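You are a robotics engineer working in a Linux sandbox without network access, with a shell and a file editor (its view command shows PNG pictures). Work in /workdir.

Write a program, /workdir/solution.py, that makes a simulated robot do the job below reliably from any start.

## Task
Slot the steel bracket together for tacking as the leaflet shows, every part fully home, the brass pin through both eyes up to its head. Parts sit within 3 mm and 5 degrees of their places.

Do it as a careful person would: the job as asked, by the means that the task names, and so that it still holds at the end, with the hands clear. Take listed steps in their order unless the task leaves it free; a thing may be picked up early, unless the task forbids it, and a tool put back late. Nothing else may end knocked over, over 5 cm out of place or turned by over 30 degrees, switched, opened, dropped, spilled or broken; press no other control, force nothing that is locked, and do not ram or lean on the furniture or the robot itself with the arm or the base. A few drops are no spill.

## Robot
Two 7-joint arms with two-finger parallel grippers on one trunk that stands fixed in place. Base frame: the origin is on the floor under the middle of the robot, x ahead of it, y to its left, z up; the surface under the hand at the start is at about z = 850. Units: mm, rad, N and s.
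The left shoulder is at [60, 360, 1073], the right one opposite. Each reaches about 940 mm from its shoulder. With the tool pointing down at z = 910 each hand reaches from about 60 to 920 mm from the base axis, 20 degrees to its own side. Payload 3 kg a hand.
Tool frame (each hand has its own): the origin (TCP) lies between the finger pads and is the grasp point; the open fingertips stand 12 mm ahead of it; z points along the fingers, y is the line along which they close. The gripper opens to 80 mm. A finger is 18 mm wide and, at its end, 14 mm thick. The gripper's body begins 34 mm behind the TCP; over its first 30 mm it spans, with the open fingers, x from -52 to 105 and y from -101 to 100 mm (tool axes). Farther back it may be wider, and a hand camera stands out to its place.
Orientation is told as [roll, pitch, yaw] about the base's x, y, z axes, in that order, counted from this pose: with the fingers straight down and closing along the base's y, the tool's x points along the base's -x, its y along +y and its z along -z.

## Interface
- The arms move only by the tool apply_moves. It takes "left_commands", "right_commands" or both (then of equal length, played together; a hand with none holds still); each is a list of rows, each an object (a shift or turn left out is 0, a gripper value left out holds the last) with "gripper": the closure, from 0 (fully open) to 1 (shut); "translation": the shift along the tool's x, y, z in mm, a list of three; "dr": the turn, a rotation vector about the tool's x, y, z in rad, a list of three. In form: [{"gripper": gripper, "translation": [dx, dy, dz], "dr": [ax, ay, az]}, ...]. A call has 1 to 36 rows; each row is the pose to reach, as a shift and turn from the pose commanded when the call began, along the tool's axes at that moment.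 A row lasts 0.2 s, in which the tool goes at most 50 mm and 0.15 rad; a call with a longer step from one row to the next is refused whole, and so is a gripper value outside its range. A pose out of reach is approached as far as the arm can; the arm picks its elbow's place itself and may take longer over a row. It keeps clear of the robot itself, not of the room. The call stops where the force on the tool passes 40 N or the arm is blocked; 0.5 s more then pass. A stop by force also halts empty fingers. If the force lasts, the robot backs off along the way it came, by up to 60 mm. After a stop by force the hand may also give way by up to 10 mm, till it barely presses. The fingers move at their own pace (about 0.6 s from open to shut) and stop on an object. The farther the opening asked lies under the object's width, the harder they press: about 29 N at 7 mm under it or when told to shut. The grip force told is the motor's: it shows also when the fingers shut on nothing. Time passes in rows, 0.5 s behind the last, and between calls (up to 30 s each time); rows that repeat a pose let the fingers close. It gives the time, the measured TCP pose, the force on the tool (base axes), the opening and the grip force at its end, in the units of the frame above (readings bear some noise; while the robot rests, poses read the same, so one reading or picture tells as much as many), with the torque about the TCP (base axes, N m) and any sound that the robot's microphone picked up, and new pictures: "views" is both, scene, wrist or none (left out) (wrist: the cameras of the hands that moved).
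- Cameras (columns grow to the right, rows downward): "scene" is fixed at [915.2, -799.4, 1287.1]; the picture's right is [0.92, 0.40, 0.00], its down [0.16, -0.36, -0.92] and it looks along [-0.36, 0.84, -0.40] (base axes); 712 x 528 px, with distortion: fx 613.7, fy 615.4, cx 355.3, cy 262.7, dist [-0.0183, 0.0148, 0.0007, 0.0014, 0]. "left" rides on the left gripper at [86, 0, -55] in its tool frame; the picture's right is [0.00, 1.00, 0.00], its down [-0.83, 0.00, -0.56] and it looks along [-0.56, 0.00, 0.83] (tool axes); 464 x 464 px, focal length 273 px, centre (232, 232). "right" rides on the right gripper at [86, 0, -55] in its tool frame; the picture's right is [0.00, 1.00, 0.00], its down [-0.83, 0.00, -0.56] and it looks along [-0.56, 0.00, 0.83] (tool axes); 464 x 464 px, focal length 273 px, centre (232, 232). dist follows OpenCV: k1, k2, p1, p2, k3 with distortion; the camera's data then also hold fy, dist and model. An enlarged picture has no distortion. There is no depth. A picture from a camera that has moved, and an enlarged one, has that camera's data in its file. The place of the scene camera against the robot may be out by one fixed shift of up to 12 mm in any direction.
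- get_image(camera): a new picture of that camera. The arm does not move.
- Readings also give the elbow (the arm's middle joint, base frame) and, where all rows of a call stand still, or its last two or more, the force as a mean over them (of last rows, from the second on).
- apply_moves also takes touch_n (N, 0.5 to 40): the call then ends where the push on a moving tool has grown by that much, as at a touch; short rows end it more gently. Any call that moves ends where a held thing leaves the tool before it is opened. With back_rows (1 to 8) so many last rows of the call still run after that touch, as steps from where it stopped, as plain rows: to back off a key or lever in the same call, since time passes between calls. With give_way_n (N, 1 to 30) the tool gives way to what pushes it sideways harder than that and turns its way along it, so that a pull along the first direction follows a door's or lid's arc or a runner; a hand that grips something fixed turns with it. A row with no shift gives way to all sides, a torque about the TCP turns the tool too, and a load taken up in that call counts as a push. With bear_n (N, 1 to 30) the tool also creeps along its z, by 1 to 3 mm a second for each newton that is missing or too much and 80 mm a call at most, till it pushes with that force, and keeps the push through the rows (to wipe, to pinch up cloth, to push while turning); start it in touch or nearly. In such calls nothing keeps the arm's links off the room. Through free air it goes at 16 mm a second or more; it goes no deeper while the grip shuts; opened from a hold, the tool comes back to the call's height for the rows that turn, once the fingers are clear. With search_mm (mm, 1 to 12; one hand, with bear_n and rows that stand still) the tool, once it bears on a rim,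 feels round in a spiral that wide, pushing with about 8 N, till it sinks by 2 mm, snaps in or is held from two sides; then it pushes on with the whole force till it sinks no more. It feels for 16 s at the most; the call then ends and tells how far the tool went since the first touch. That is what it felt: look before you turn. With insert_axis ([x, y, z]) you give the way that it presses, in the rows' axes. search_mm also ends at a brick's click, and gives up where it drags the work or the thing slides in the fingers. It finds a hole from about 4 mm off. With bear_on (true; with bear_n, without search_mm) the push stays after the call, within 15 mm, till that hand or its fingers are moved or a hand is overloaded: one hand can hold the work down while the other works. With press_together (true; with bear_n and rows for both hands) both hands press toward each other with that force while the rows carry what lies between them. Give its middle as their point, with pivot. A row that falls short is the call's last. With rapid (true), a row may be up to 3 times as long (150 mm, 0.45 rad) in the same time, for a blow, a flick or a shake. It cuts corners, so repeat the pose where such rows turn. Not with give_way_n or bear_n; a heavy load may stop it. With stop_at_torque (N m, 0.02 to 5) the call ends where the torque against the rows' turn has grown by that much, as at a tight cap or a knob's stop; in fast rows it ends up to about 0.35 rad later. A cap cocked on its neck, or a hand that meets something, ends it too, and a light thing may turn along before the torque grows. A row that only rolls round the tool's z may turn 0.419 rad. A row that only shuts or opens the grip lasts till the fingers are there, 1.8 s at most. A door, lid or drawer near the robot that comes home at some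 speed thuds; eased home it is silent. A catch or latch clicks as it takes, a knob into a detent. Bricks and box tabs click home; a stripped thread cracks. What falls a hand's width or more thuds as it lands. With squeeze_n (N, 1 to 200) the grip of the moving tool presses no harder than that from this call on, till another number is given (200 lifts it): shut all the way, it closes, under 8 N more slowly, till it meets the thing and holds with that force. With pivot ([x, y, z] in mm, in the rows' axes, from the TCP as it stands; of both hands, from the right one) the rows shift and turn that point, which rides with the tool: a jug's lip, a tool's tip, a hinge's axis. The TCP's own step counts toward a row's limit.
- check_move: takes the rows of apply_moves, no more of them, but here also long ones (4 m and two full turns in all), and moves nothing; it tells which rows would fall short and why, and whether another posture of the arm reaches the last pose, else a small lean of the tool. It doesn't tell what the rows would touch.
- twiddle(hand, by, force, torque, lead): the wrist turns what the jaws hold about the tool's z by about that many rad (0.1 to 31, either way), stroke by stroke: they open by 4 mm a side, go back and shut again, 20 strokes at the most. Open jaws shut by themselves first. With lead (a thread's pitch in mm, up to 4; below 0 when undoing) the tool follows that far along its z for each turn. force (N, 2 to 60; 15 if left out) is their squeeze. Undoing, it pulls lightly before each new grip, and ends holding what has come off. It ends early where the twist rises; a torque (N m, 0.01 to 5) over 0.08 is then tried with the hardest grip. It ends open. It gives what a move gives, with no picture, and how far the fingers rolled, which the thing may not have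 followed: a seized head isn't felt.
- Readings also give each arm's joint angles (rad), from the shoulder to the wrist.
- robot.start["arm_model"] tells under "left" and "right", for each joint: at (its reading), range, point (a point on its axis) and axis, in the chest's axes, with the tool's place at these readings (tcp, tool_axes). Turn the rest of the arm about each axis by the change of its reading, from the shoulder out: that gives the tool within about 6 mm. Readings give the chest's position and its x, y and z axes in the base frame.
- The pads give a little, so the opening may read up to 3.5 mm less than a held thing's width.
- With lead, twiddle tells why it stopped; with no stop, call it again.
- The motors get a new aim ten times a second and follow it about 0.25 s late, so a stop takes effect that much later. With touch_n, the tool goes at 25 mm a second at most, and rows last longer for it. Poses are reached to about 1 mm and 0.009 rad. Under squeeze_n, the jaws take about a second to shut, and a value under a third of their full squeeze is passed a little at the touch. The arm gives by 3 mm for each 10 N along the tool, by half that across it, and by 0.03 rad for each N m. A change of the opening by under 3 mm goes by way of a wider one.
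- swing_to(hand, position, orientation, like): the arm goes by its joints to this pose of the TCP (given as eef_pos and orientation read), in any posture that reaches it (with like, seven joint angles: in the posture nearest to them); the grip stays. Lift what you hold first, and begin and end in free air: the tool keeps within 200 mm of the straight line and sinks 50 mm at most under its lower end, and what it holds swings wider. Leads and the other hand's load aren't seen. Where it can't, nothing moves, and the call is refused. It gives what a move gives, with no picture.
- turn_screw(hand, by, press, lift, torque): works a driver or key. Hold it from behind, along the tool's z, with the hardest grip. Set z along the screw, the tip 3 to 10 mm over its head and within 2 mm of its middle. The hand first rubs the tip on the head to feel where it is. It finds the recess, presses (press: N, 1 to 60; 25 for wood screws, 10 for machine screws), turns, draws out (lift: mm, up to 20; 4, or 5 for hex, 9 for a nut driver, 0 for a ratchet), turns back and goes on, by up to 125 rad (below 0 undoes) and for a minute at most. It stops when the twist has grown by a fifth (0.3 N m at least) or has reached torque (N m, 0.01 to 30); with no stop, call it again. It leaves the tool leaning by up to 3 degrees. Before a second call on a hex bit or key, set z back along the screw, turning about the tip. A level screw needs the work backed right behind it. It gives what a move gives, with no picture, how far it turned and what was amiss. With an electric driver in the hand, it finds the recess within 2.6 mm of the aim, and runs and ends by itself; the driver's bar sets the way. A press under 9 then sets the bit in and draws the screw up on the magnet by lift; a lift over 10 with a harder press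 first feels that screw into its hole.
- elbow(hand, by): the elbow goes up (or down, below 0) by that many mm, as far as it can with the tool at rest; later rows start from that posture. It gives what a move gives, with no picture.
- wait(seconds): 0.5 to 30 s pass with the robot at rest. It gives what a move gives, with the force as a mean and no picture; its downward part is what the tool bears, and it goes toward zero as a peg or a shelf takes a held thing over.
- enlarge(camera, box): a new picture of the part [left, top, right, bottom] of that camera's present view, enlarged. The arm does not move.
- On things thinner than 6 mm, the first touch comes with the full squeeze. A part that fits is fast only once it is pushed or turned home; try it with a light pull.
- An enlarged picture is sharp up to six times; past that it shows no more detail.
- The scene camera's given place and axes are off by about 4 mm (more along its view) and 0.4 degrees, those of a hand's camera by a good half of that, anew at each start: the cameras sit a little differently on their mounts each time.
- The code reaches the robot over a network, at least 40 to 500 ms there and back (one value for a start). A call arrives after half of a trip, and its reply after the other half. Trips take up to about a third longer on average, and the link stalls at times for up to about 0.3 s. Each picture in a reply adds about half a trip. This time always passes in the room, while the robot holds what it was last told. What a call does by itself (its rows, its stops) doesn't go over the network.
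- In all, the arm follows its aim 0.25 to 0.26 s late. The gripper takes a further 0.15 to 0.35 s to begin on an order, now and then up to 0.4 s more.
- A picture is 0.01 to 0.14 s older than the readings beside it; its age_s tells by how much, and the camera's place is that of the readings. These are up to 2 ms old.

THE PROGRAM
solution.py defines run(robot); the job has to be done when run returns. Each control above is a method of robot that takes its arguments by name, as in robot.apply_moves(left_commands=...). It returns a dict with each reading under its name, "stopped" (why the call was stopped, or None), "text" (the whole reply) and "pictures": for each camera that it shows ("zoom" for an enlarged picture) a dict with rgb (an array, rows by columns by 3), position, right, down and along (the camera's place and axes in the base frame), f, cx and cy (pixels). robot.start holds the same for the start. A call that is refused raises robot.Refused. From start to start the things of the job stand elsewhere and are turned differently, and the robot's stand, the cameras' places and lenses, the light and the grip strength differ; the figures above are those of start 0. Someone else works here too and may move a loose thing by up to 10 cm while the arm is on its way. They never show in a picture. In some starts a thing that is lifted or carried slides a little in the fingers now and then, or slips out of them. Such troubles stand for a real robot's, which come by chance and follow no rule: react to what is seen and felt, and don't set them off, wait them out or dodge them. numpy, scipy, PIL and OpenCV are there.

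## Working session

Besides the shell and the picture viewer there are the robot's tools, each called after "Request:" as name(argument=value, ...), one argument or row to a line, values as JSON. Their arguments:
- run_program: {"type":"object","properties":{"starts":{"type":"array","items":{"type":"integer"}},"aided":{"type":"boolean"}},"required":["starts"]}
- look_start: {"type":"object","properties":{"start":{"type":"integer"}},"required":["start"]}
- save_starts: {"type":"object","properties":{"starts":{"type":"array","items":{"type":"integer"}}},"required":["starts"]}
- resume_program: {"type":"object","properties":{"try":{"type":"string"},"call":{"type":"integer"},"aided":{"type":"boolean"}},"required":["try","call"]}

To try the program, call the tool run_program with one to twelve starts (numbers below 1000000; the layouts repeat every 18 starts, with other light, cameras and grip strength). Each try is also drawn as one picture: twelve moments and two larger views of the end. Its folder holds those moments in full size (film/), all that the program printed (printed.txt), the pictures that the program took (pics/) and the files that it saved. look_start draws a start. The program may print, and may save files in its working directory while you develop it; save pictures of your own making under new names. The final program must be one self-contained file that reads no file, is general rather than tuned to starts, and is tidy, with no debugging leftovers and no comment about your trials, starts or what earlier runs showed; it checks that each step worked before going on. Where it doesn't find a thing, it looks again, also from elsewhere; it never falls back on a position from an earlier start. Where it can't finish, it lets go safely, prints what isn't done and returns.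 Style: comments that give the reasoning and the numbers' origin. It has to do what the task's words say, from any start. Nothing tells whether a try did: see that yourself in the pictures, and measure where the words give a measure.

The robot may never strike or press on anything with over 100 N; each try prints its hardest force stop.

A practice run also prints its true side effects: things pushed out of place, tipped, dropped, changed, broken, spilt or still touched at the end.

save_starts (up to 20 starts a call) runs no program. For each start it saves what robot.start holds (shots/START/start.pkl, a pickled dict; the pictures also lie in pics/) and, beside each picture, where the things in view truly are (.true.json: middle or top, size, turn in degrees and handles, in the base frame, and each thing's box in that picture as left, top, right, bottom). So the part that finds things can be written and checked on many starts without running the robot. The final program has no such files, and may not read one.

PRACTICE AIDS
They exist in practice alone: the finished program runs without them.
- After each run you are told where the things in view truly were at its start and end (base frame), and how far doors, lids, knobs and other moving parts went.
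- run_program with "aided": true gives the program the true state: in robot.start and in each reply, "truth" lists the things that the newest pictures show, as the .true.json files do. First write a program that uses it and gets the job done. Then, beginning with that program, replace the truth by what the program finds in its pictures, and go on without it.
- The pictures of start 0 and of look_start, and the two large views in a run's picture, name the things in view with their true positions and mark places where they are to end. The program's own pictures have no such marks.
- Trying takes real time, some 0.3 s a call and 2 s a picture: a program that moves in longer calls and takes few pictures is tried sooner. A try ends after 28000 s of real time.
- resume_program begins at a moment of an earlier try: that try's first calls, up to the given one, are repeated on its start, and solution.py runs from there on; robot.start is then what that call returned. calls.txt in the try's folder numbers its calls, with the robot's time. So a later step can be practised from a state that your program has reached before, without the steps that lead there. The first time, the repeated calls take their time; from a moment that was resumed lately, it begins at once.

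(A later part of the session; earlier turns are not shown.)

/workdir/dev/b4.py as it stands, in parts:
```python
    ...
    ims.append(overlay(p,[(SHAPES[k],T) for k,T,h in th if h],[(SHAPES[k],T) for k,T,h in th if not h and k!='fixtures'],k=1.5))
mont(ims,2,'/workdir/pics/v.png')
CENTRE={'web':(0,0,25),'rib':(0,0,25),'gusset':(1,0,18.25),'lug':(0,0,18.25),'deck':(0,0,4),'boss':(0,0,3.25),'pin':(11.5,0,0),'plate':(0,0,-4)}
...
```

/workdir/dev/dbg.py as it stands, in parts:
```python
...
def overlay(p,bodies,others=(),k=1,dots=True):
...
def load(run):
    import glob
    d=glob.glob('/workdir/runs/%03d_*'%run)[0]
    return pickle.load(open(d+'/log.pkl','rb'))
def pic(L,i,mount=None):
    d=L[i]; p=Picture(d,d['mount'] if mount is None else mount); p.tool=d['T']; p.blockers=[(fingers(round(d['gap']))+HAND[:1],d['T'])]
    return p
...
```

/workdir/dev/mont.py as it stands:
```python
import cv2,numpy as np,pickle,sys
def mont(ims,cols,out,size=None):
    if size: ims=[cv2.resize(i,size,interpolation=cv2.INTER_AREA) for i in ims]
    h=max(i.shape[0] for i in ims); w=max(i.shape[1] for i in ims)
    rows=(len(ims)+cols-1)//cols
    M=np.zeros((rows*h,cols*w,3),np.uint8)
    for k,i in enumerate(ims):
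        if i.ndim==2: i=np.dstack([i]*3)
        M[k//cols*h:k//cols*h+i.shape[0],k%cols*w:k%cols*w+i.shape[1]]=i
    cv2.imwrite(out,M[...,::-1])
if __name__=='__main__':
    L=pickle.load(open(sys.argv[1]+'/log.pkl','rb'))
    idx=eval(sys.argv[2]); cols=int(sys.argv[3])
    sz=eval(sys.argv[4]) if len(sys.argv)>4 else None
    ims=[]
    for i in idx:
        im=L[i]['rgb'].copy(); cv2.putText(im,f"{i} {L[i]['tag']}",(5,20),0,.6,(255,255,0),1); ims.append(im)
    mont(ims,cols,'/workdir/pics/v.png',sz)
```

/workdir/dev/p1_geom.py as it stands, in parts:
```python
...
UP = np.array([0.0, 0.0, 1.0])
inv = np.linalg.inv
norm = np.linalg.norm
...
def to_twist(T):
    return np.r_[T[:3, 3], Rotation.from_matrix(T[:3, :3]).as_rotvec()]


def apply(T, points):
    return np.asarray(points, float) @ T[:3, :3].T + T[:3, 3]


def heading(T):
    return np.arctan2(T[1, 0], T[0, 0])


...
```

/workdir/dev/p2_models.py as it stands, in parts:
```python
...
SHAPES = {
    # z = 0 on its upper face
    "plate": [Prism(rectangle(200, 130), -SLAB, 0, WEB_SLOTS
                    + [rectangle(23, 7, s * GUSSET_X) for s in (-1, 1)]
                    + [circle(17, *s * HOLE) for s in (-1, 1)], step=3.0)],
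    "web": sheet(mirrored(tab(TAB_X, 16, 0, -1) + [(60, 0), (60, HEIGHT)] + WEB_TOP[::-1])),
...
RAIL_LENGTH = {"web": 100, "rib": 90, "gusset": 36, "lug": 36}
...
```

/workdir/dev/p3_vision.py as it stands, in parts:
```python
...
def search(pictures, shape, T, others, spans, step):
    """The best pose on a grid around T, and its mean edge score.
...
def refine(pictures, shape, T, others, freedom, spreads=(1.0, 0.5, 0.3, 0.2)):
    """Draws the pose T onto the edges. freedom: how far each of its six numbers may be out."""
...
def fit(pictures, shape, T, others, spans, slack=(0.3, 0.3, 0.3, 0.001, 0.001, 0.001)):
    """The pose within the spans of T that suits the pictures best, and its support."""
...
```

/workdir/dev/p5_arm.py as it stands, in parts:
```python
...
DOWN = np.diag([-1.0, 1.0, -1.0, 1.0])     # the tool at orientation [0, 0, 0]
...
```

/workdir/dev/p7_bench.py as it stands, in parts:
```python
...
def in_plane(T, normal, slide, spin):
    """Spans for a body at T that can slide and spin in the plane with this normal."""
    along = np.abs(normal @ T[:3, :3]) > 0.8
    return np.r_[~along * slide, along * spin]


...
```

Request:
run_program(
  starts=[3,0,1,2,9,16],
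  aided=true,
)

```text
start 3: the program ran to its end; ended at 492 s after 272 calls; force stops 0; side effects: none; picture: runs/014_start3/film.png
truly, at the start (base frame, mm): slotted foot plate middle [613.0, -326.0, 854.0], turned -132.0 degrees; long web middle [391.0, -118.0, 894.0], turned -44.0 degrees; toe gusset middle [482.0, -206.0, 888.0], turned -44.0 degrees; eye lug middle [544.0, -140.0, 888.0], turned -44.0 degrees; bolt boss middle [683.0, -265.0, 869.0], turned -160.0 degrees; long web middle [423.0, -86.0, 894.0], turned -44.0 degrees; toe gusset middle [513.0, -173.0, 888.0], turned -44.0 degrees; eye lug middle [575.0, -108.0, 888.0], turned -44.0 degrees; bolt boss middle [708.0, -115.0, 861.0], turned -64.0 degrees; cross rib middle [454.0, -53.0, 887.0], turned -44.0 degrees; cross rib middle [485.0, -21.0, 887.0], turned -44.0 degrees; cross rib middle [517.0, 11.0, 887.0], turned -44.0 degrees; slotted deck middle [565.0, 61.0, 876.0], turned -44.0 degrees; brass lining pin middle [678.0, 10.0, 872.0], turned 46.0 degrees; plate rack board middle [525.0, -45.0, 862.0], turned -44.0 degrees
truly, at the end (base frame, mm): slotted foot plate middle [613.0, -319.0, 854.0], turned -131.0 degrees; long web middle [599.0, -307.0, 883.0], turned -131.0 degrees; toe gusset middle [569.0, -369.0, 876.0], turned -131.0 degrees; eye lug middle [623.0, -307.0, 934.0], turned -41.0 degrees; bolt boss middle [633.0, -232.0, 861.0], turned 129.0 degrees; long web middle [626.0, -331.0, 883.0], turned -131.0 degrees; eye lug middle [602.0, -331.0, 934.0], turned -41.0 degrees; bolt boss middle [592.0, -405.0, 861.0], turned -59.0 degrees; cross rib middle [613.0, -319.0, 883.0], turned -41.0 degrees; cross rib middle [642.0, -286.0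, 883.0], turned -41.0 degrees; cross rib middle [584.0, -352.0, 883.0], turned -41.0 degrees; slotted deck middle [613.0, -319.0, 912.0], turned -131.0 degrees; brass lining pin middle [678.0, 10.0, 872.0], turned -130.0 degrees; bracket leaflet middle [870.0, 49.0, 983.0], turned -45.0 degrees; plate rack board middle [524.0, -46.0, 862.0], turned -44.0 degrees; teaching monitor middle [772.0, 539.0, 1219.0], turned to 0.0 degrees (shut -8.0, open 3.0)
truly, parts that move: teaching monitor turns from -8 (shut) to 3 (open) degrees: 0 at the start, 0 to 0 on the way, 0 at the end; clamp screw turns from -1440 (shut) to 1440 (open) degrees: -240 at the start, -240 to -240 on the way, -240 at the end; clamp pad slides from -7 (shut) to 7 (open) mm: -1.2 at the start, -1.2 to -1.2 on the way, -1.2 at the end; clamp arm slides from -20 (shut) to 60 (open) mm: 0.5 at the start, 0.5 to 0.5 on the way, 0.5 at the end
FAILED 12 Lost('the pin is not where it was')
real 574 cpu 91

start 0: the program ran to its end; ended at 452 s after 185 calls; force stops 0; side effects: br gusset0 is still touched; picture: runs/014_start0/film.png
truly, at the start (base frame, mm): slotted foot plate middle [643.0, -218.0, 854.0], turned 9.0 degrees; long web middle [436.0, 16.0, 894.0], turned -45.0 degrees; toe gusset middle [524.0, -74.0, 888.0], turned -45.0 degrees; eye lug middle [588.0, -10.0, 888.0], turned -45.0 degrees; bolt boss middle [662.0, -201.0, 869.0], turned -106.0 degrees; long web middle [468.0, 48.0, 894.0], turned -45.0 degrees; toe gusset middle [556.0, -42.0, 888.0], turned -45.0 degrees; eye lug middle [620.0, 22.0, 888.0], turned -45.0 degrees; bolt boss middle [588.0, -161.0, 869.0], turned -64.0 degrees; cross rib middle [500.0, 79.0, 887.0], turned -45.0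 degrees; cross rib middle [532.0, 111.0, 887.0], turned -45.0 degrees; cross rib middle [564.0, 142.0, 887.0], turned -45.0 degrees; slotted deck middle [614.0, 191.0, 876.0], turned -45.0 degrees; brass lining pin middle [726.0, 138.0, 872.0], turned 45.0 degrees; clamp screw middle [866.0, -336.0, 948.0], turned to -240.0 degrees (shut -1440.0, open 1440.0); clamp pad middle [863.0, -339.0, 904.0], slid to -1.2 (shut -7.0, open 7.0)
truly, at the end (base frame, mm): slotted foot plate middle [497.0, -216.0, 854.0], turned -23.0 degrees; long web middle [490.0, -233.0, 883.0], turned -23.0 degrees; toe gusset middle [562.0, -246.0, 961.0], turned -23.0 degrees; eye lug middle [588.0, -10.0, 888.0], turned -45.0 degrees; bolt boss middle [684.0, -84.0, 861.0], turned -106.0 degrees; long web middle [504.0, -200.0, 883.0], turned -23.0 degrees; toe gusset middle [556.0, -42.0, 888.0], turned -45.0 degrees; eye lug middle [620.0, 22.0, 888.0], turned -45.0 degrees; bolt boss middle [613.0, -98.0, 861.0], turned -63.0 degrees; cross rib middle [538.0, -234.0, 883.0], turned -113.0 degrees; cross rib middle [497.0, -217.0, 883.0], turned -113.0 degrees; cross rib middle [457.0, -199.0, 883.0], turned -113.0 degrees; slotted deck middle [614.0, 191.0, 876.0], turned -45.0 degrees; brass lining pin middle [725.0, 137.0, 872.0], turned 44.0 degrees; clamp screw middle [866.0, -336.0, 948.0], turned to -240.0 degrees (shut -1440.0, open 1440.0); clamp pad middle [863.0, -339.0, 904.0], slid to -1.2 (shut -7.0, open 7.0)
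truly, parts that move: clamp screw turns from -1440 (shut) to 1440 (open) degrees: -240 at the start, -240 to -240 on the way, -240 at the end; clamp pad slides from -7 (shut) to 7 (open) mm: -1.2 at the start, -1.2 to -1.2 on the way, -1.2 at the end; clamp arm slides from -20 (shut) to 60 (open) mm: 0.5 at the start, 0.5 to 0.5 on the way, 0.5 at the end
FAILED 5 Trouble('the gusset cannot be made out in the fingers')
real 403 cpu 37

start 1: the program ran to its end; ended at 96 s after 44 calls; force stops 0; side effects: none; picture: runs/014_start1/film.png
truly, at the start (base frame, mm): slotted foot plate middle [752.0, -189.0, 854.0], turned -141.0 degrees; long web middle [470.0, -39.0, 894.0], turned -45.0 degrees; toe gusset middle [559.0, -128.0, 888.0], turned -45.0 degrees; eye lug middle [622.0, -64.0, 888.0], turned -45.0 degrees; bolt boss middle [696.0, -93.0, 861.0], turned 76.0 degrees; long web middle [502.0, -7.0, 894.0], turned -45.0 degrees; toe gusset middle [591.0, -96.0, 888.0], turned -45.0 degrees; eye lug middle [654.0, -32.0, 888.0], turned -45.0 degrees; bolt boss middle [793.0, -64.0, 861.0], turned 19.0 degrees; cross rib middle [534.0, 25.0, 887.0], turned -45.0 degrees; cross rib middle [566.0, 57.0, 887.0], turned -45.0 degrees; cross rib middle [597.0, 89.0, 887.0], turned -45.0 degrees; slotted deck middle [647.0, 138.0, 876.0], turned -45.0 degrees; brass lining pin middle [759.0, 85.0, 872.0], turned 45.0 degrees; plate rack board middle [605.0, 32.0, 862.0], turned -45.0 degrees
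truly, at the end (base frame, mm): slotted foot plate middle [843.0, -177.0, 854.0], turned -136.0 degrees; long web middle [470.0, -39.0, 894.0], turned -45.0 degrees; toe gusset middle [559.0, -128.0, 888.0], turned -45.0 degrees; eye lug middle [622.0, -64.0, 888.0], turned -45.0 degrees; bolt boss middle [696.0, -93.0, 861.0], turned 76.0 degrees; long web middle [502.0, -7.0, 894.0], turned -45.0 degrees; toe gusset middle [591.0, -96.0, 888.0], turned -45.0 degrees; eye lug middle [654.0, -32.0, 888.0], turned -45.0 degrees; bolt boss middle [772.0, -22.0, 861.0], turned 19.0 degrees; cross rib middle [534.0, 25.0, 887.0], turned -45.0 degrees; cross rib middle [566.0, 57.0, 887.0], turned -45.0 degrees; cross rib middle [597.0, 89.0, 887.0], turned -45.0 degrees; slotted deck middle [647.0, 138.0, 876.0], turned -45.0 degrees; brass lining pin middle [759.0, 85.0, 872.0], turned 45.0 degrees; plate rack board middle [605.0, 32.0, 862.0], turned -45.0 degrees; clamp screw middle [902.0, -371.0, 948.0], turned to -240.0 degrees (shut -1440.0, open 1440.0)
truly, parts that move: clamp screw turns from -1440 (shut) to 1440 (open) degrees: -240 at the start, -240 to -240 on the way, -240 at the end; clamp pad slides from -7 (shut) to 7 (open) mm: -1.2 at the start, -1.2 to -1.2 on the way, -1.2 at the end
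FAILED 0 Lost('the plate is not where it was')
real 77 cpu 10

start 2: the program ran to its end; ended at 133 s after 57 calls; force stops 0; side effects: none; picture: runs/014_start2/film.png
truly, at the start (base frame, mm): slotted foot plate middle [727.0, -230.0, 854.0], turned 89.0 degrees; long web middle [505.0, -4.0, 894.0], turned -45.0 degrees; toe gusset middle [594.0, -93.0, 888.0], turned -45.0 degrees; eye lug middle [657.0, -28.0, 888.0], turned -45.0 degrees; bolt boss middle [687.0, -106.0, 861.0], turned 23.0 degrees; long web middle [537.0, 28.0, 894.0], turned -45.0 degrees; toe gusset middle [626.0, -61.0, 888.0], turned -45.0 degrees; eye lug middle [689.0, 3.0, 888.0], turned -45.0 degrees; bolt boss middle [732.0, -182.0, 869.0], turned -35.0 degrees; cross rib middle [569.0, 60.0, 887.0], turned -45.0 degrees; cross rib middle [601.0, 92.0, 887.0], turned -45.0 degrees; cross rib middle [633.0, 124.0, 887.0], turned -45.0 degrees; slotted deck middle [682.0, 173.0, 876.0], turned -45.0 degrees; brass lining pin middle [794.0, 120.0, 872.0], turned 45.0 degrees; plate rack board middle [640.0, 67.0, 862.0], turned -45.0 degrees
truly, at the end (base frame, mm): slotted foot plate middle [691.0, -207.0, 854.0], turned 68.0 degrees; long web middle [505.0, -4.0, 894.0], turned -45.0 degrees; toe gusset middle [594.0, -93.0, 888.0], turned -45.0 degrees; eye lug middle [657.0, -28.0, 888.0], turned -45.0 degrees; bolt boss middle [767.0, -32.0, 861.0], turned -51.0 degrees; long web middle [537.0, 28.0, 894.0], turned -45.0 degrees; toe gusset middle [626.0, -61.0, 888.0], turned -45.0 degrees; eye lug middle [689.0, 3.0, 888.0], turned -45.0 degrees; bolt boss middle [725.0, -386.0, 861.0], turned -33.0 degrees; cross rib middle [569.0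, 60.0, 887.0], turned -45.0 degrees; cross rib middle [601.0, 92.0, 887.0], turned -45.0 degrees; cross rib middle [633.0, 124.0, 887.0], turned -45.0 degrees; slotted deck middle [682.0, 173.0, 876.0], turned -45.0 degrees; brass lining pin middle [794.0, 120.0, 872.0], turned 45.0 degrees; clamp screw middle [937.0, -336.0, 948.0], turned to -240.0 degrees (shut -1440.0, open 1440.0); clamp pad middle [934.0, -339.0, 904.0], slid to -1.2 (shut -7.0, open 7.0)
truly, parts that move: clamp screw turns from -1440 (shut) to 1440 (open) degrees: -240 at the start, -240 to -240 on the way, -240 at the end; clamp pad slides from -7 (shut) to 7 (open) mm: -1.2 at the start, -1.2 to -1.2 on the way, -1.2 at the end
FAILED 0 Lost('the plate is not where it was')
real 127 cpu 26

start 9: the program ran to its end; ended at 43 s after 24 calls; force stops 0; side effects: none; picture: runs/014_start9/film.png
truly, at the start (base frame, mm): slotted foot plate middle [800.0, -143.0, 854.0], turned -9.0 degrees; long web middle [449.0, -46.0, 894.0], turned -44.0 degrees; toe gusset middle [540.0, -133.0, 888.0], turned -44.0 degrees; eye lug middle [602.0, -68.0, 888.0], turned -44.0 degrees; bolt boss middle [744.0, -233.0, 862.0], turned -7.0 degrees; long web middle [481.0, -13.0, 894.0], turned -44.0 degrees; toe gusset middle [571.0, -101.0, 888.0], turned -44.0 degrees; eye lug middle [633.0, -35.0, 888.0], turned -44.0 degrees; bolt boss middle [816.0, -89.0, 869.0], turned 86.0 degrees; cross rib middle [512.0, 19.0, 887.0], turned -44.0 degrees; cross rib middle [543.0, 51.0, 887.0], turned -44.0 degrees; cross rib middle [575.0, 84.0, 887.0], turned -44.0 degrees; slotted deck middle [623.0, 134.0, 876.0], turned -44.0 degrees; brass lining pin middle [736.0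, 83.0, 872.0], turned 46.0 degrees; plate rack board middle [583.0, 27.0, 862.0], turned -44.0 degrees; bracket leaflet middle [942.0, 77.0, 983.0], turned -44.0 degrees
truly, at the end (base frame, mm): slotted foot plate middle [800.0, -143.0, 854.0], turned -9.0 degrees; long web middle [449.0, -46.0, 894.0], turned -44.0 degrees; toe gusset middle [540.0, -133.0, 888.0], turned -44.0 degrees; eye lug middle [602.0, -68.0, 888.0], turned -44.0 degrees; bolt boss middle [744.0, -233.0, 862.0], turned -7.0 degrees; long web middle [481.0, -13.0, 894.0], turned -44.0 degrees; toe gusset middle [571.0, -101.0, 888.0], turned -44.0 degrees; eye lug middle [633.0, -35.0, 888.0], turned -44.0 degrees; bolt boss middle [816.0, -89.0, 869.0], turned 86.0 degrees; cross rib middle [512.0, 19.0, 887.0], turned -44.0 degrees; cross rib middle [543.0, 51.0, 887.0], turned -44.0 degrees; cross rib middle [575.0, 84.0, 887.0], turned -44.0 degrees; slotted deck middle [623.0, 134.0, 876.0], turned -44.0 degrees; brass lining pin middle [736.0, 83.0, 872.0], turned 46.0 degrees; table clamp middle [998.0, -274.0, 911.0], turned -135.0 degrees; clamp arm middle [935.0, -338.0, 914.0], slid to 0.5 (shut -20.0, open 60.0)
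truly, parts that move: clamp screw turns from -1440 (shut) to 1440 (open) degrees: -240 at the start, -240 to -240 on the way, -240 at the end; clamp pad slides from -7 (shut) to 7 (open) mm: -1.2 at the start, -1.2 to -1.2 on the way, -1.2 at the end; clamp arm slides from -20 (shut) to 60 (open) mm: 0.5 at the start, 0.5 to 0.5 on the way, 0.5 at the end
FAILED 0 Trouble('there is no way to move a boss aside')
real 93 cpu 45

start 16: the program ran to its end; ended at 63 s after 33 calls; force stops 0; side effects: br boss1 is still touched; picture: runs/014_start16/film.png
truly, at the start (base frame, mm): slotted foot plate middle [721.0, -233.0, 854.0], turned -94.0 degrees; long web middle [435.0, -74.0, 894.0], turned -45.0 degrees; toe gusset middle [524.0, -163.0, 888.0], turned -45.0 degrees; eye lug middle [587.0, -99.0, 888.0], turned -45.0 degrees; bolt boss middle [370.0, -88.0, 862.0], turned -45.0 degrees; long web middle [467.0, -42.0, 894.0], turned -45.0 degrees; toe gusset middle [556.0, -132.0, 888.0], turned -45.0 degrees; eye lug middle [619.0, -67.0, 888.0], turned -45.0 degrees; bolt boss middle [698.0, -176.0, 869.0], turned 111.0 degrees; cross rib middle [499.0, -11.0, 887.0], turned -45.0 degrees; cross rib middle [530.0, 21.0, 887.0], turned -45.0 degrees; cross rib middle [562.0, 53.0, 887.0], turned -45.0 degrees; slotted deck middle [612.0, 103.0, 876.0], turned -45.0 degrees; brass lining pin middle [724.0, 50.0, 872.0], turned 45.0 degrees; plate rack board middle [569.0, -4.0, 862.0], turned -45.0 degrees; bracket leaflet middle [905.0, 85.0, 983.0], turned -45.0 degrees
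truly, at the end (base frame, mm): slotted foot plate middle [721.0, -233.0, 854.0], turned -94.0 degrees; long web middle [435.0, -74.0, 894.0], turned -45.0 degrees; toe gusset middle [524.0, -163.0, 888.0], turned -45.0 degrees; eye lug middle [587.0, -99.0, 888.0], turned -45.0 degrees; long web middle [467.0, -42.0, 894.0], turned -45.0 degrees; toe gusset middle [556.0, -132.0, 888.0], turned -45.0 degrees; eye lug middle [619.0, -67.0, 888.0], turned -45.0 degrees; bolt boss middle [598.0, -200.0, 875.0], turned 111.0 degrees; cross rib middle [499.0, -11.0, 887.0], turned -45.0 degrees; cross rib middle [530.0, 21.0, 887.0], turned -45.0 degrees; cross rib middle [562.0, 53.0, 887.0], turned -45.0 degrees; slotted deck middle [612.0, 103.0, 876.0], turned -45.0 degrees; brass lining pin middle [724.0, 50.0, 872.0], turned 45.0 degrees; plate rack board middle [569.0, -4.0, 862.0], turned -45.0 degrees; clamp pad middle [863.0, -410.0, 904.0], slid to -1.2 (shut -7.0, open 7.0); clamp screw middle [866.0, -407.0, 948.0], turned to -240.0 degrees (shut -1440.0, open 1440.0)
truly, parts that move: teaching monitor turns from -8 (shut) to 3 (open) degrees: 0 at the start, 0 to 0 on the way, 0 at the end; clamp screw turns from -1440 (shut) to 1440 (open) degrees: -240 at the start, -240 to -240 on the way, -240 at the end; clamp pad slides from -7 (shut) to 7 (open) mm: -1.2 at the start, -1.2 to -1.2 on the way, -1.2 at the end; clamp arm slides from -20 (shut) to 60 (open) mm: 0.5 at the start, 0.5 to 0.5 on the way, 0.5 at the end
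FAILED 0 Trouble('the boss cannot be made out in the fingers')
real 50 cpu 6
```

```bash
cd /workdir/runs; for s in 1 2 16; do echo "== $s"; grep '^\[' 014_start$s/notes.txt | cut -c1-170| tail -12; done; echo == 0; grep '^\[' 014_start0/notes.txt | cut -c1-170 | grep 'hook\|towed\|TRUE\|touch\|search\|gusset' | tail -40; echo == 3;  grep '^\[' 014_start3/notes.txt | cut -c1-150 | grep 'TRUE\|touch\|search\|gripped\|pin'
```

```text
== 1
[10] sight boss [-0.3 -1.4 0.002 0.000 -0.001 0.000] 0.69 exposure 0.18
[10] gripped boss 23.20 [0.3 0.9 0.7 -0.004 0.001 0.003] [0.020 -0.2 0.2]
[12]    TRUE in tool frame [-2.0 0.5 0.050] tilt 0
[13] load boss [0.3 -0.2 0.5 0.001 0.000 0.000] 0.39 | 0.39 [2.0 -0.017 -0.000] 0.44 [2.0 -0.007 -0.000] 0.45
[13] set down boss [-1.6 1.6 -0.5 0.003 -0.001 0.001]
[14] sight boss [-0.5 1.1 0.003 0.001 -0.001 -0.000] 0.73 exposure 0.18
[14] hook right 0.80 (3.141592653589793, 0.085) 7.60 [-96.1 -28.6 0.000]
[15] sight plate [0.3 0.6 0.2 0.000 -0.000 -0.001] 0.90 exposure 0.44
[15] hooked 8.03 [-4.6 0.000 8.7]
[15] towed 8.33 [5.4 4.4 6.9] None
[16] sight plate [3.0 -13.4 0.3 0.000 -0.000 -0.2] 0.16 exposure 0.37
[16] FAILED Traceback (most recent call last):
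== 2
[14] park right 5.24 [723.6 -385.2 857.5] 0.26
[15] sight boss [-0.5 1.5 0.001 -0.000 -0.001 -0.000] 0.67 exposure 0.17
[15] gripped boss 22.90 [-0.6 0.5 0.9 -0.000 0.000 -0.001] [-0.1 -0.080 -0.040]
[18] load boss [-0.026 0.6 0.2 0.000 -0.001 0.000] 0.57 | 0.57 [-0.011 0.2 -0.001] 0.58 [-0.7 0.4 -0.000] 0.55
[18] set down boss [-0.3 -0.2 -0.2 0.001 -0.002 -0.001]
[19] sight boss [-0.2 0.2 0.003 0.000 -0.001 -0.000] 0.75 exposure 0.19
[19] hook right -0.60 (3.141592653589793, -0.085) 7.60 [-90.4 21.3 0.000]
[20] sight plate [0.2 0.8 0.4 0.000 -0.000 -0.000] 0.77 exposure 0.34
[20] hooked 1.53 [-4.7 -3.7 18.6]
[20] towed 1.93 [8.7 -3.2 17.4] None
[21] sight plate [-22.5 9.5 0.3 0.000 -0.000 0.2] 0.21 exposure 0.35
[21] FAILED Traceback (most recent call last):
== 16
[9] mount right 5 [-0.3 0.9 -3.0 0.000 0.002 -0.004]
[9] park right 0.00 [597.1 -200.7 857.5] 0.00
[10] sight boss [1.2 -0.7 -0.001 0.000 -0.000 0.000] 0.57 exposure 0.17
[10] gripped boss 23.00 [-0.6 0.9 -0.8 -0.002 0.000 0.000] [0.070 0.030 -0.1]
[11]    TRUE in tool frame [2.0 2.0 -0.5] tilt 0
[12]    TRUE in tool frame [1.7 2.1 -0.4] tilt 0
[13]    TRUE in tool frame [1.7 2.3 -0.3] tilt 0
[13] load boss [-0.013 0.5 -0.000 -0.000 -0.000 -0.000] 0.38 | 0.38 [-0.020 0.010 -0.000] 0.38 [-0.1 0.087 -0.000] 0.38
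[13] FAILED ssemble
== 0
[24] hook left 0.20 (3.141592653589793, 0.085) 7.60 [-85.8 23.7 0.000]
[25] hooked 5.13 [-2.4 5.9 10.3]
[25] towed 5.83 [6.8 -0.7 9.8] None
[26] hook left 0.20 (3.141592653589793, 0.085) 7.60 [-88.5 24.2 0.000]
[27] hooked 5.73 [0.6 6.7 14.2]
[27] towed 4.93 [7.9 -0.2 15.0] None
[30]    TRUE in tool frame [1.6 0.7 -0.2] tilt 0
[31]    TRUE in tool frame [1.7 0.4 0.3] tilt 0
[35] touch 5.79 [-0.2 0.4 5.8 -0.000 0.003 0.003] [1.1 0.2 -3.0] True
[35] search [3.3 3.5 -0.8 -0.000 -0.005 -0.003] [-0.6 -0.030 4.9] None
[40]    TRUE in tool frame [2.3 -0.9 0.4] tilt 0
[41]    TRUE in tool frame [1.6 -0.7 -0.2] tilt 0
[42]    TRUE in tool frame [1.6 0.6 -0.076] tilt 0
[43]    TRUE in tool frame [1.6 0.6 -0.072] tilt 0
[44]    TRUE in tool frame [1.8 1.0 0.4] tilt 0
[45]    TRUE in tool frame [1.8 1.0 0.3] tilt 0
[45] touch 0.12 [0.4 0.060 0.1 -0.000 -0.002 0.001] [-0.1 0.2 -3.5] True
[50]    TRUE in tool frame [-2.3 -1.9 -0.1] tilt 0
[51]    TRUE in tool frame [-2.2 -1.9 -0.034] tilt 0
[52]    TRUE in tool frame [-2.0 -0.9 -0.091] tilt 0
[53]    TRUE in tool frame [-2.0 -0.9 -0.096] tilt 0
[55] touch 0.37 [0.7 -0.3 0.4 0.001 -0.000 -0.003] [0.8 0.000 -1.9] True
[65] touch 0.45 [1.0 -0.010 0.5 0.003 -0.002 -0.001] [0.2 0.4 -3.0] True
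[72]    TRUE in tool frame [1.8 -0.7 0.1] tilt 0
[73]    TRUE in tool frame [1.8 -0.7 0.2] tilt 0
[75] touch 24.88 [0.3 -0.3 24.9 -0.000 -0.002 -0.004] [0.6 0.000 -0.9] True
[75] search [-2.1 -0.1 -0.2 -0.000 -0.001 0.003] [-1.3 1.1 4.7] stopped in row 2 (left hand): it sank and bears again, or is held from two sides; the comm
[78] PLAN gusset right 1.94 0.00
[79] sight gusset [-0.6 -1.3 -0.005 0.000 -0.000 -0.008] 0.83 exposure 0.57
[79] gripped gusset 5.70 [0.5 -0.4 -0.005 -0.004 0.000 -0.008] [0.1 0.1 0.050]
[80]    TRUE in tool frame [-1.7 -2.1 -0.3] tilt 0
[81]    TRUE in tool frame [-2.4 -1.8 -0.5] tilt 0
[83] load gusset [-1.4 -0.020 0.2 0.001 0.000 0.000] 0.34 | 0.23 [-1.4 0.2 0.000] 0.47 [-1.3 0.3 -0.000] 0.47
== 3
[10] gripped boss 23.10 [-0.2 -0.3 -0.7 -0.002 0.003 -0.000] [0.2 0.1 -0.040]
[15] gripped web 5.90 [0.1 -0.9 1.0 -0.000 0.002 -0.003] [0.2 0.3 0.050]
[16]    TRUE in tool frame [3.0 -1.6 0.3] tilt 0
[17]    TRUE in tool frame [2.1 -1.6 0.2] tilt 0
[21] touch 5.82 [-0.031 -0.2 5.8 -0.002 -0.000 0.001] [1.5 -0.4 -1.8] True
[21] search [6.7 3.8 -0.5 0.005 -0.002 0.013] [-0.3 -0.4 4.5] None
[25] gripped web 5.80 [0.6 -0.2 -0.010 0.004 -0.002 -0.001] [1.2 1.4 0.070]
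[26]    TRUE in tool frame [2.1 -1.7 0.4] tilt 0
[27]    TRUE in tool frame [2.8 -1.4 -0.4] tilt 0
[31] touch 0.08 [0.2 -0.9 0.078 -0.004 -0.001 0.003] [-0.6 -0.2 -1.5] True
[35] gripped rib 5.80 [0.014 -0.2 0.3 -0.000 0.000 -0.003] [-0.1 -0.1 0.3]
[36]    TRUE in tool frame [2.9 -1.2 -0.1] tilt 0
[37]    TRUE in tool frame [2.8 -1.8 -0.3] tilt 0
[38]    TRUE in tool frame [2.9 -1.7 -0.5] tilt 0
[39]    TRUE in tool frame [2.9 -1.7 -0.6] tilt 0
[40]    TRUE in tool frame [1.6 -0.5 0.099] tilt 0
[41]    TRUE in tool frame [1.6 -0.5 0.096] tilt 0
[41] touch 24.49 [-0.6 0.2 24.5 -0.001 0.003 -0.003] [0.5 -0.5 -0.4] True
[41] search [-1.0 -1.8 -0.3 0.002 0.002 0.002] [1.3 -0.3 4.4] stopped in row 2 (right hand): it sank and bears again, or is held from two sides; the c
[45] gripped rib 5.90 [-0.2 0.2 0.100 0.000 0.003 -0.002] [0.8 1.2 -0.060]
[51] touch -0.13 [-0.2 -0.2 -0.1 0.001 -0.001 0.000] [0.2 0.2 0.4] True
[55] gripped rib 5.60 [0.5 0.8 0.5 -0.001 -0.005 0.000] [-0.010 0.2 0.3]
[61] touch 0.19 [0.5 0.4 0.2 0.004 0.001 0.004] [0.4 0.3 -1.7] True
[65] gripped gusset 5.80 [-0.3 -0.5 -0.2 0.002 0.002 -0.000] [0.3 0.1 0.080]
[66]    TRUE in tool frame [2.1 -1.6 -0.5] tilt 0
[67]    TRUE in tool frame [2.0 -1.8 -0.2] tilt 0
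[70]    TRUE in tool frame [1.5 -0.2 0.1] tilt 0
[71]    TRUE in tool frame [1.5 -0.2 -0.9] tilt 0
[71] touch 7.06 [0.7 0.4 7.1 -0.000 0.003 -0.003] [-0.8 0.6 -0.7] True
[71] search [-1.8 1.2 -0.8 0.002 0.001 0.001] [-0.7 0.7 6.5] stopped in row 2 (right hand): it sank and bears again, or is held from two sides; the co
[75] gripped gusset 5.50 [-0.6 0.003 -0.5 -0.001 -0.005 -0.000] [0.5 0.6 0.3]
[81] touch 0.18 [0.5 -0.7 0.2 0.004 -0.002 -0.002] [0.7 -0.6 0.000] True
[85] gripped boss 22.40 [0.5 0.5 -0.100 -0.000 -0.002 -0.002] [0.060 -0.1 0.2]
[91] touch -0.38 [0.2 -0.7 -0.4 0.001 -0.002 0.003] [0.8 -0.7 -0.3] True
[95] gripped boss 23.10 [0.4 -1.0 -0.095 0.001 -0.003 0.001] [-0.3 -0.2 0.1]
[100]    TRUE in tool frame [2.3 1.4 -1.2] tilt 1
[101]    TRUE in tool frame [2.3 1.4 -1.2] tilt 1
[101] touch -0.54 [0.040 0.2 -0.5 0.003 0.003 0.000] [0.5 0.6 -0.7] True
[102]    TRUE in tool frame [1.9 1.4 -0.6] tilt 0
[103]    TRUE in tool frame [1.9 1.4 -0.5] tilt 0
[105] gripped deck 56.10 [-0.9 0.086 -0.002 -0.002 0.001 -0.004] [-0.1 -0.070 0.2]
[106]    TRUE in tool frame [2.2 -1.7 0.029] tilt 0
[107]    TRUE in tool frame [2.1 -1.7 -0.1] tilt 0
[111] touch 7.45 [-0.4 0.2 7.4 -0.001 -0.001 -0.001] [0.3 0.000 -2.1] True
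[111] search [0.5 -1.7 0.1 -0.001 0.003 0.004] [-1.1 -0.8 4.0] stopped in row 2 (right hand): it sank and bears again, or is held from two sides; the 
[115] gripped lug 5.90 [0.5 -0.081 -0.005 0.003 -0.000 -0.007] [-0.080 -0.050 0.070]
[116]    TRUE in tool frame [2.4 -1.5 -0.5] tilt 0
[117]    TRUE in tool frame [2.0 -1.3 -0.7] tilt 0
[118]    TRUE in tool frame [3.3 -0.9 -0.2] tilt 0
[119]    TRUE in tool frame [3.3 -0.9 -0.2] tilt 0
[121] touch 7.26 [0.5 -0.2 7.3 0.002 -0.004 -0.000] [0.5 0.4 -0.2] True
[121] search [-1.0 -0.9 -0.1 0.003 -0.000 0.001] [-1.4 0.2 7.0] stopped in row 2 (right hand): it sank and bears again, or is held from two sides; the
[125] gripped lug 5.90 [-0.5 0.2 0.4 0.000 -0.000 0.001] [0.050 0.050 0.090]
[131] touch -0.00 [0.2 0.4 -0.001 0.001 -0.000 -0.004] [0.000 -0.4 -1.0] True
[135] sight pin [0.5 0.8 -0.000 -0.000 -0.000 -0.023] 0.38 exposure 0.13
```

```bash
cd /workdir/dev; cat > b6.py <<'EOF'
from dbg import *
L=pickle.load(open('/workdir/runs/014_start3/log.pkl','rb'))
print(to_twist(L[20]['mount']))
def group(d):
    R=[T for k,T,h in d['things'] if k=='rack'][0]
    return R
R0=group(L[15]); racked=[(k,T) for k,T,h in L[15]['things'] if k in RAIL_LENGTH or k=='deck']
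for i0 in (15,25,35,45,55,65,75,105,115,125):
    for i in (i0,i0+1,i0+2):
        d=L[i]; p=pic(L,i)
        others=[(SHAPES[k],T) for k,T,h in d['things'] if k not in('rack','fixtures')]
        T,q=fit([p],SHAPES['rack'],R0,others,(4,4,0,0,0,.02),(1,1,1,.005,.005,.005))
        tcp=d['T'][:3,3].copy(); tcp[2]=880
        e=apply(T@inv(R0),tcp)-tcp
        print(i,'yaw %4.0f z %4.0f'%(np.degrees(heading(d['T']@DOWN)),d['T'][2,3]),'rack frame',e@R0[:3,:3],to_twist(T@inv(R0))[3:],'%.2f'%q)
    print()
EOF
python3 b6.py
```

```text
[-0.809  1.8    1.357 -0.001  0.    -0.   ]
15 yaw  136 z  958 rack frame [-0.928  0.138 -0.081] [-0.    -0.005 -0.007] 0.49
16 yaw  136 z  907 rack frame [ 0.703  0.143 -0.074] [ 0.002 -0.002 -0.002] 0.43
17 yaw  136 z  992 rack frame [-0.574 -0.066 -0.114] [-0.    -0.003 -0.005] 0.59

25 yaw  136 z  958 rack frame [0.178 0.013 0.455] [-0.     0.001 -0.002] 0.62
26 yaw  136 z  908 rack frame [-0.375  0.278  0.364] [-0.003 -0.003 -0.004] 0.68
27 yaw  136 z  982 rack frame [ 0.205 -0.219  0.613] [-0.001 -0.001 -0.002] 0.67

35 yaw  136 z  947 rack frame [-0.232 -0.254  0.46 ] [-0.007 -0.001  0.001] 0.61
36 yaw  136 z  900 rack frame [-0.128 -0.339  0.384] [-0.005 -0.001  0.004] 0.51
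37 yaw  136 z  973 rack frame [-0.281 -0.373  0.092] [-0.005 -0.001 -0.001] 0.65

45 yaw  -44 z  947 rack frame [ 0.149 -0.419  0.49 ] [ 0.001  0.001 -0.003] 0.57
46 yaw  -44 z  900 rack frame [ 0.22  -0.587  0.735] [-0.    -0.    -0.003] 0.54
47 yaw  -44 z  974 rack frame [ 0.019 -0.695  0.442] [ 0.005  0.001 -0.002] 0.57

55 yaw  -44 z  947 rack frame [ 0.213 -0.685  0.38 ] [ 0.001  0.003 -0.004] 0.57
56 yaw  -44 z  900 rack frame [ 0.172 -0.95   0.407] [-0.002  0.001 -0.003] 0.60
57 yaw  -44 z  973 rack frame [ 0.384 -0.677  0.365] [ 0.     0.001 -0.003] 0.61

65 yaw  136 z  947 rack frame [-1.253 -0.66   0.142] [ 0.003 -0.001 -0.003] 0.66
66 yaw  136 z  892 rack frame [ 0.02  -0.447  0.38 ] [ 0.001  0.    -0.003] 0.46
67 yaw  136 z  966 rack frame [-0.177 -0.59   0.727] [-0.    -0.003 -0.004] 0.52

75 yaw  -44 z  948 rack frame [-0.315 -0.923  0.028] [ 0.001  0.    -0.004] 0.53
76 yaw  -44 z  893 rack frame [ 0.064 -1.103  0.025] [ 0.006 -0.004 -0.004] 0.53
77 yaw  -44 z  966 rack frame [-0.116 -0.907  0.144] [ 0.005  0.    -0.003] 0.65

105 yaw  136 z  948 rack frame [ 0.765 -0.655  0.212] [-0.     0.002 -0.003] 0.75
106 yaw  136 z  879 rack frame [ 3.448 -1.171  0.26 ] [ 0.002 -0.002 -0.003] 0.65
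107 yaw  136 z  948 rack frame [-0.828 -0.981 -0.162] [-0.005 -0.001  0.003] 0.69

115 yaw  136 z  948 rack frame [-1.12  -0.496  0.972] [-0.002 -0.002 -0.004] 0.62
116 yaw  136 z  904 rack frame [ 0.453 -0.725  0.905] [-0.001 -0.002 -0.003] 0.51
117 yaw  136 z  978 rack frame [-0.003 -0.629  0.521] [-0.003 -0.002 -0.002] 0.53

125 yaw  -44 z  992 rack frame [ 0.469 -0.8   -0.365] [ 0.005  0.009 -0.007] 0.51
126 yaw  -44 z  904 rack frame [ 0.737  3.331 -0.133] [ 0.004  0.009 -0.01 ] 0.48
127 yaw  -44 z 1023 rack frame [ 0.208 -0.772  0.426] [ 0.001  0.001 -0.004] 0.59
```

```bash
cd /workdir/dev; cat > b7.py <<'EOF'
from dbg import *
L=pickle.load(open('/workdir/runs/014_start3/log.pkl','rb'))
CENTRE={'web':(0,0,25),'rib':(0,0,25),'gusset':(1,0,18.25),'lug':(0,0,18.25),'deck':(0,0,4),'boss':(0,0,3.25),'pin':(13.5,0,0),'plate':(0,0,-4)}
R0=[T for k,T,h in L[15]['things'] if k=='rack'][0]
ims=[]
for i0 in (15,25,35,45,55,65,75,105,115,125):
    j=[h for k,T,h in L[i0+1]['things']].index(True)
    for i in (i0,i0+1,i0+2):
        k,T,h=L[i]['things'][j]; c=apply(T,CENTRE[k])
        t=min([t for t in L[i]['truth'] if k in t['name']],key=lambda t:norm(c-t['centre']))
        print(i,k,'model',apply(inv(R0),c).round(1),'true',apply(inv(R0),t['centre']).round(1),'tcp',apply(inv(R0),L[i]['T'][:3,3]).round(1),end=' | ' if i<i0+1 else '\n' if i==i0+1 else '') if i<i0+2 else None
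for i in (35,36,115,116):
    p=pic(L,i); th=L[i]['things']
    ims.append(overlay(p,[(SHAPES[k],T) for k,T,h in th if k in RAIL_LENGTH or k=='rack'],k=1.5))
mont(ims,2,'/workdir/pics/v.png')
EOF
python3 b7.py
```

```text
15 web model [ -45.  -100.    32.5] true [-44.2 -99.2  32. ] tcp [ -46.3 -101.4   95.9] | 16 web model [ -47.3 -100.8   32.3] true [-44.2 -99.2  32. ] tcp [ -47.2 -100.8   45.3]
25 web model [ -45.  -145.    32.5] true [ -45.  -144.4   32. ] tcp [ -46.9 -147.9   96.1] | 26 web model [ -47.1 -146.2   32.5] true [ -45.  -144.4   32. ] tcp [ -46.5 -146.2   46.5]
35 rib model [-45. -10.  25.] true [-44.8  -9.4  25. ] tcp [-46.5 -10.6  85.5] | 36 rib model [-47.  -11.3  24.9] true [-44.1 -10.1  25. ] tcp [-47.  -11.3  37.6]
45 rib model [-45. -55.  25.] true [-44.9 -53.9  25. ] tcp [-45.  -55.8  85.3] | 46 rib model [-44.5 -55.7  24.9] true [-44.9 -55.3  25. ] tcp [-44.3 -55.8  37.8]
55 rib model [-45.  35.  25.] true [-44.   35.9  25. ] tcp [-44.2  34.8  85.3] | 56 rib model [-45.   34.6  25.1] true [-44.7  35.2  25. ] tcp [-45.6  34.5  37.6]
65 gusset model [  81.  -145.    25.8] true [  81.6 -144.5   26. ] tcp [  85.2 -146.6   85. ] | 66 gusset model [  78.7 -146.8   25.5] true [  80.8 -145.2   26. ] tcp [  84.5 -146.9   30.4]
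75 gusset model [  81.  -100.    25.8] true [  81.6 -100.    26. ] tcp [  87.3 -100.6   86.1] | 76 gusset model [  81.5 -101.2   25.7] true [  80.9 -100.7   26. ] tcp [  88.1 -101.2   31. ]
105 deck model [-45. 105.  14.] true [-44.2 105.2  14. ] tcp [-61.7 103.3  85.7] | 106 deck model [-46.4 103.5  14. ] true [-44.2 105.2  14. ] tcp [-62.3 103.5  17. ]
115 lug model [ 80.  -55.   25.8] true [ 80.3 -55.4  26. ] tcp [ 79.1 -56.4  86.1] | 116 lug model [ 77.9 -56.9  25.5] true [ 80.3 -55.4  26. ] tcp [ 78.4 -57.   42.3]
125 lug model [ 80.  -10.   25.8] true [80.4 -9.4 26. ] tcp [ 80.1 -10.5 130.1] | 126 lug model [ 80.9 -11.   25.6] true [ 80.4 -10.8  26. ] tcp [ 81.4 -11.1  41.9]
```

View /workdir/pics/v.png

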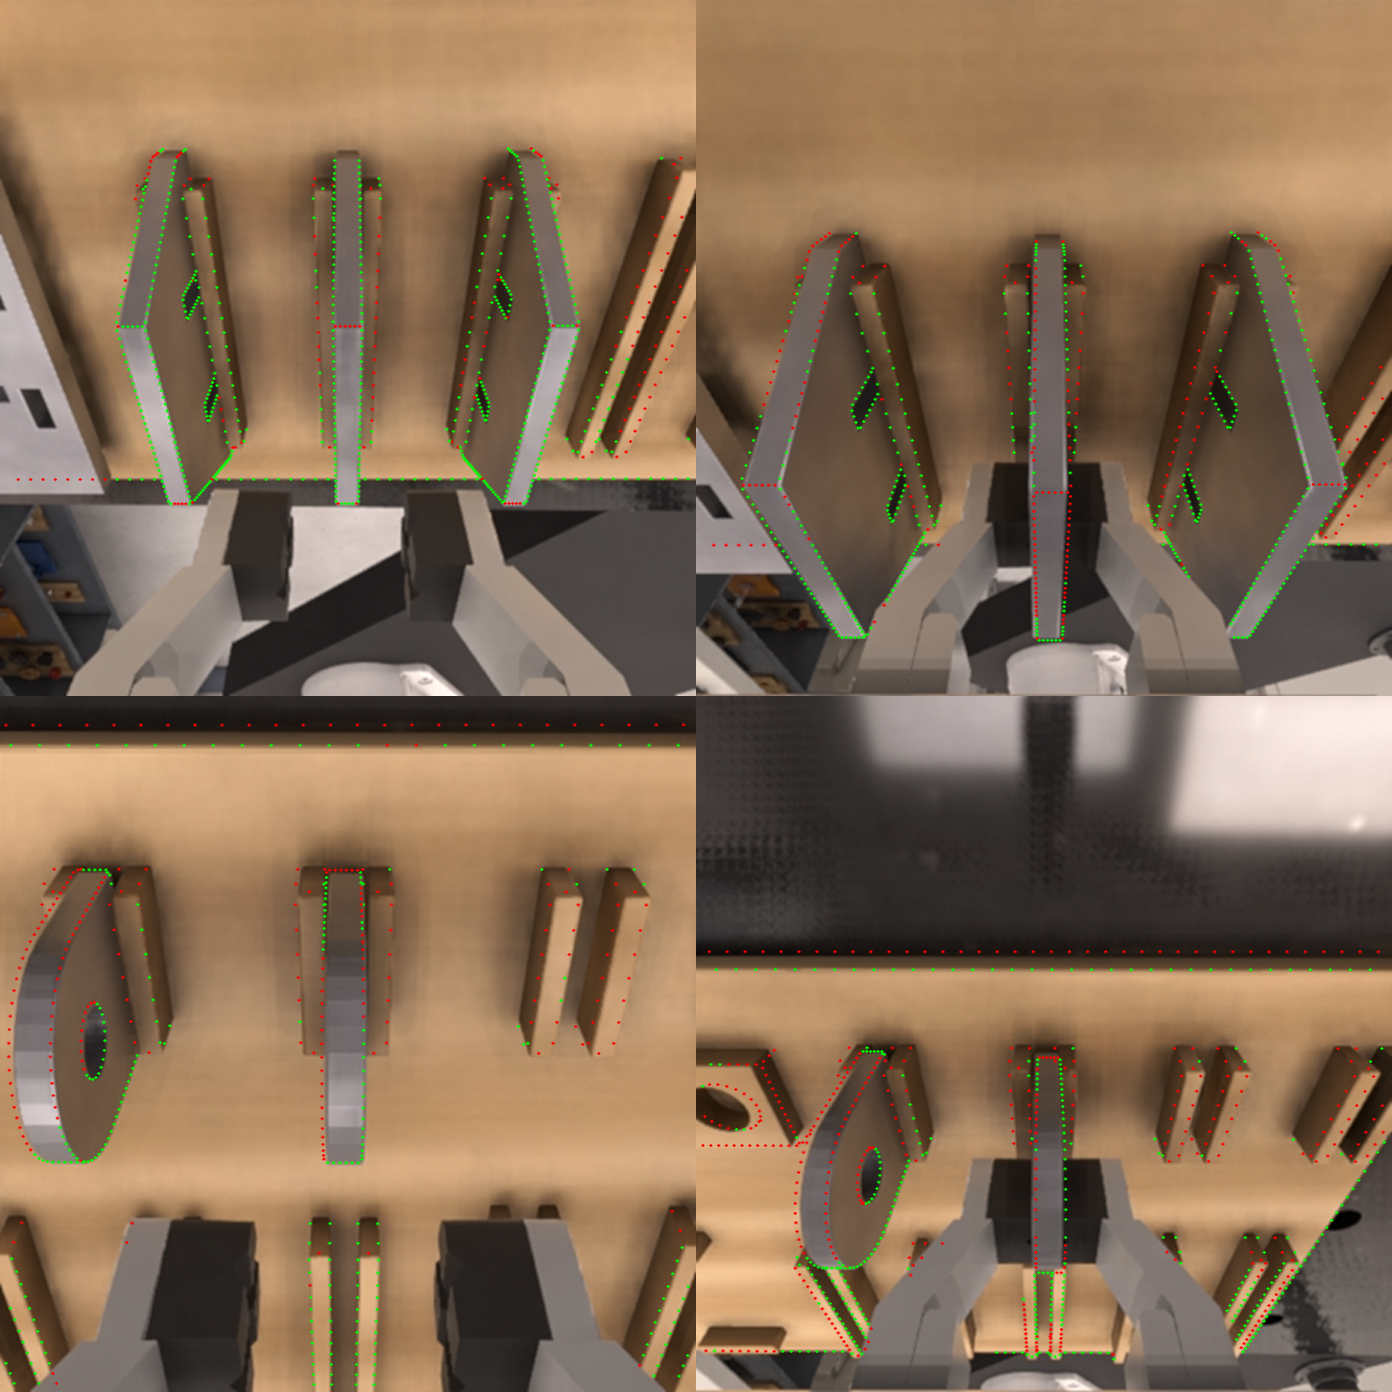

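```bash
cd /workdir/dev; grep '^\[\(15\|25\|35\|45\|65\|105\|115\)\]' ../runs/014_start3/notes.txt | cut -c1-150; cat > b8.py <<'EOF'
from dbg import *
L=pickle.load(open('/workdir/runs/014_start3/log.pkl','rb'))
R0=[T for k,T,h in L[15]['things'] if k=='rack'][0]
for i in (15,35,45,115):
    j=[h for k,T,h in L[i+1]['things']].index(True)
    k,T,h=L[i]['things'][j]; p=pic(L,i)
    others=[(SHAPES[kk],TT) for n,(kk,TT,h) in enumerate(L[i]['things']) if n!=j and kk!='fixtures']
    spans=in_plane(T,UP,7,.08)
    S=search([p],SHAPES[k],T,others,spans,.875)[0]
    F=refine([p],SHAPES[k],S,others,np.maximum(spans/2,(1,1,.03,.03,1e-4,1e-4)))
    F2=refine([p],SHAPES[k],T,others,np.maximum(spans/2,(1,1,.03,.03,1e-4,1e-4)))
    print(i,k,to_twist(inv(T)@S),to_twist(inv(T)@F),to_twist(inv(T)@F2),apply(inv(R0),F[:3,3]),L[i]['f'],L[i]['cx'],L[i]['cy'])
    print('    ',np.round(inv(R0)@T,3)[:3].tolist())
EOF
python3 b8.py
```

```text
[15] sight web [0.8 0.1 0.001 0.002 0.000 -0.002] 0.72 exposure 0.32
[15] gripped web 5.90 [0.1 -0.9 1.0 -0.000 0.002 -0.003] [0.2 0.3 0.050]
[25] sight web [0.6 0.4 -0.008 0.006 0.000 -0.003] 0.71 exposure 0.33
[25] gripped web 5.80 [0.6 -0.2 -0.010 0.004 -0.002 -0.001] [1.2 1.4 0.070]
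[35] sight rib [0.5 0.082 0.001 -0.000 0.000 -0.004] 0.83 exposure 0.24
[35] gripped rib 5.80 [0.014 -0.2 0.3 -0.000 0.000 -0.003] [-0.1 -0.1 0.3]
[45] sight rib [-0.030 -0.2 -0.001 0.003 0.000 -0.002] 0.82 exposure 0.24
[45] gripped rib 5.90 [-0.2 0.2 0.100 0.000 0.003 -0.002] [0.8 1.2 -0.060]
[65] sight gusset [-0.6 -0.7 -0.002 -0.000 -0.000 -0.002] 0.81 exposure 0.40
[65] gripped gusset 5.80 [-0.3 -0.5 -0.2 0.002 0.002 -0.000] [0.3 0.1 0.080]
[105] sight deck [0.030 0.2 0.011 0.000 0.001 -0.004] 0.78 exposure 0.60
[105] gripped deck 56.10 [-0.9 0.086 -0.002 -0.002 0.001 -0.004] [-0.1 -0.070 0.2]
[115] sight lug [0.5 0.3 -0.005 -0.001 0.000 -0.009] 0.79 exposure 0.16
[115] gripped lug 5.90 [0.5 -0.081 -0.005 0.003 -0.000 -0.007] [-0.080 -0.050 0.070]
15 web [0.875 0.    0.    0.    0.    0.   ] [ 0.762  0.131  0.001  0.002  0.    -0.002] [ 0.763  0.174  0.001  0.003 -0.    -0.002] [ -45.762 -100.131    7.501] 273.2 232.0 232.0
     [[-1.0, -0.0, 0.0, -45.0], [0.0, -1.0, 0.0, -100.0], [0.0, 0.0, 1.0, 7.5]]
35 rib [0.875 0.    0.    0.    0.    0.   ] [ 0.53   0.082  0.001 -0.     0.    -0.004] [ 0.523  0.084  0.001 -0.     0.    -0.004] [-45.53  -10.082   0.001] 337.2 229.5 233.2
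     [[-1.0, -0.0, 0.0, -45.0], [0.0, -1.0, 0.0, -10.0], [0.0, 0.0, 1.0, 0.0]]
45 rib [-0.  0.  0.  0.  0.  0.] [-0.03  -0.219 -0.001  0.003  0.    -0.002] [-0.03  -0.219 -0.001  0.003  0.    -0.002] [-45.03  -55.219  -0.001] 337.2 229.5 233.2
     [[1.0, 0.0, 0.0, -45.0], [0.0, 1.0, 0.0, -55.0], [0.0, 0.0, 1.0, 0.0]]
115 lug [ 0.    0.    0.    0.    0.   -0.03] [ 0.53   0.295 -0.005 -0.001  0.    -0.009] [ 0.53   0.335 -0.005 -0.    -0.    -0.007] [ 79.47  -55.295   7.495] 541.8 228.0 198.3
     [[-1.0, -0.0, 0.0, 80.0], [0.0, -1.0, 0.0, -55.0], [0.0, 0.0, 1.0, 7.5]]
```

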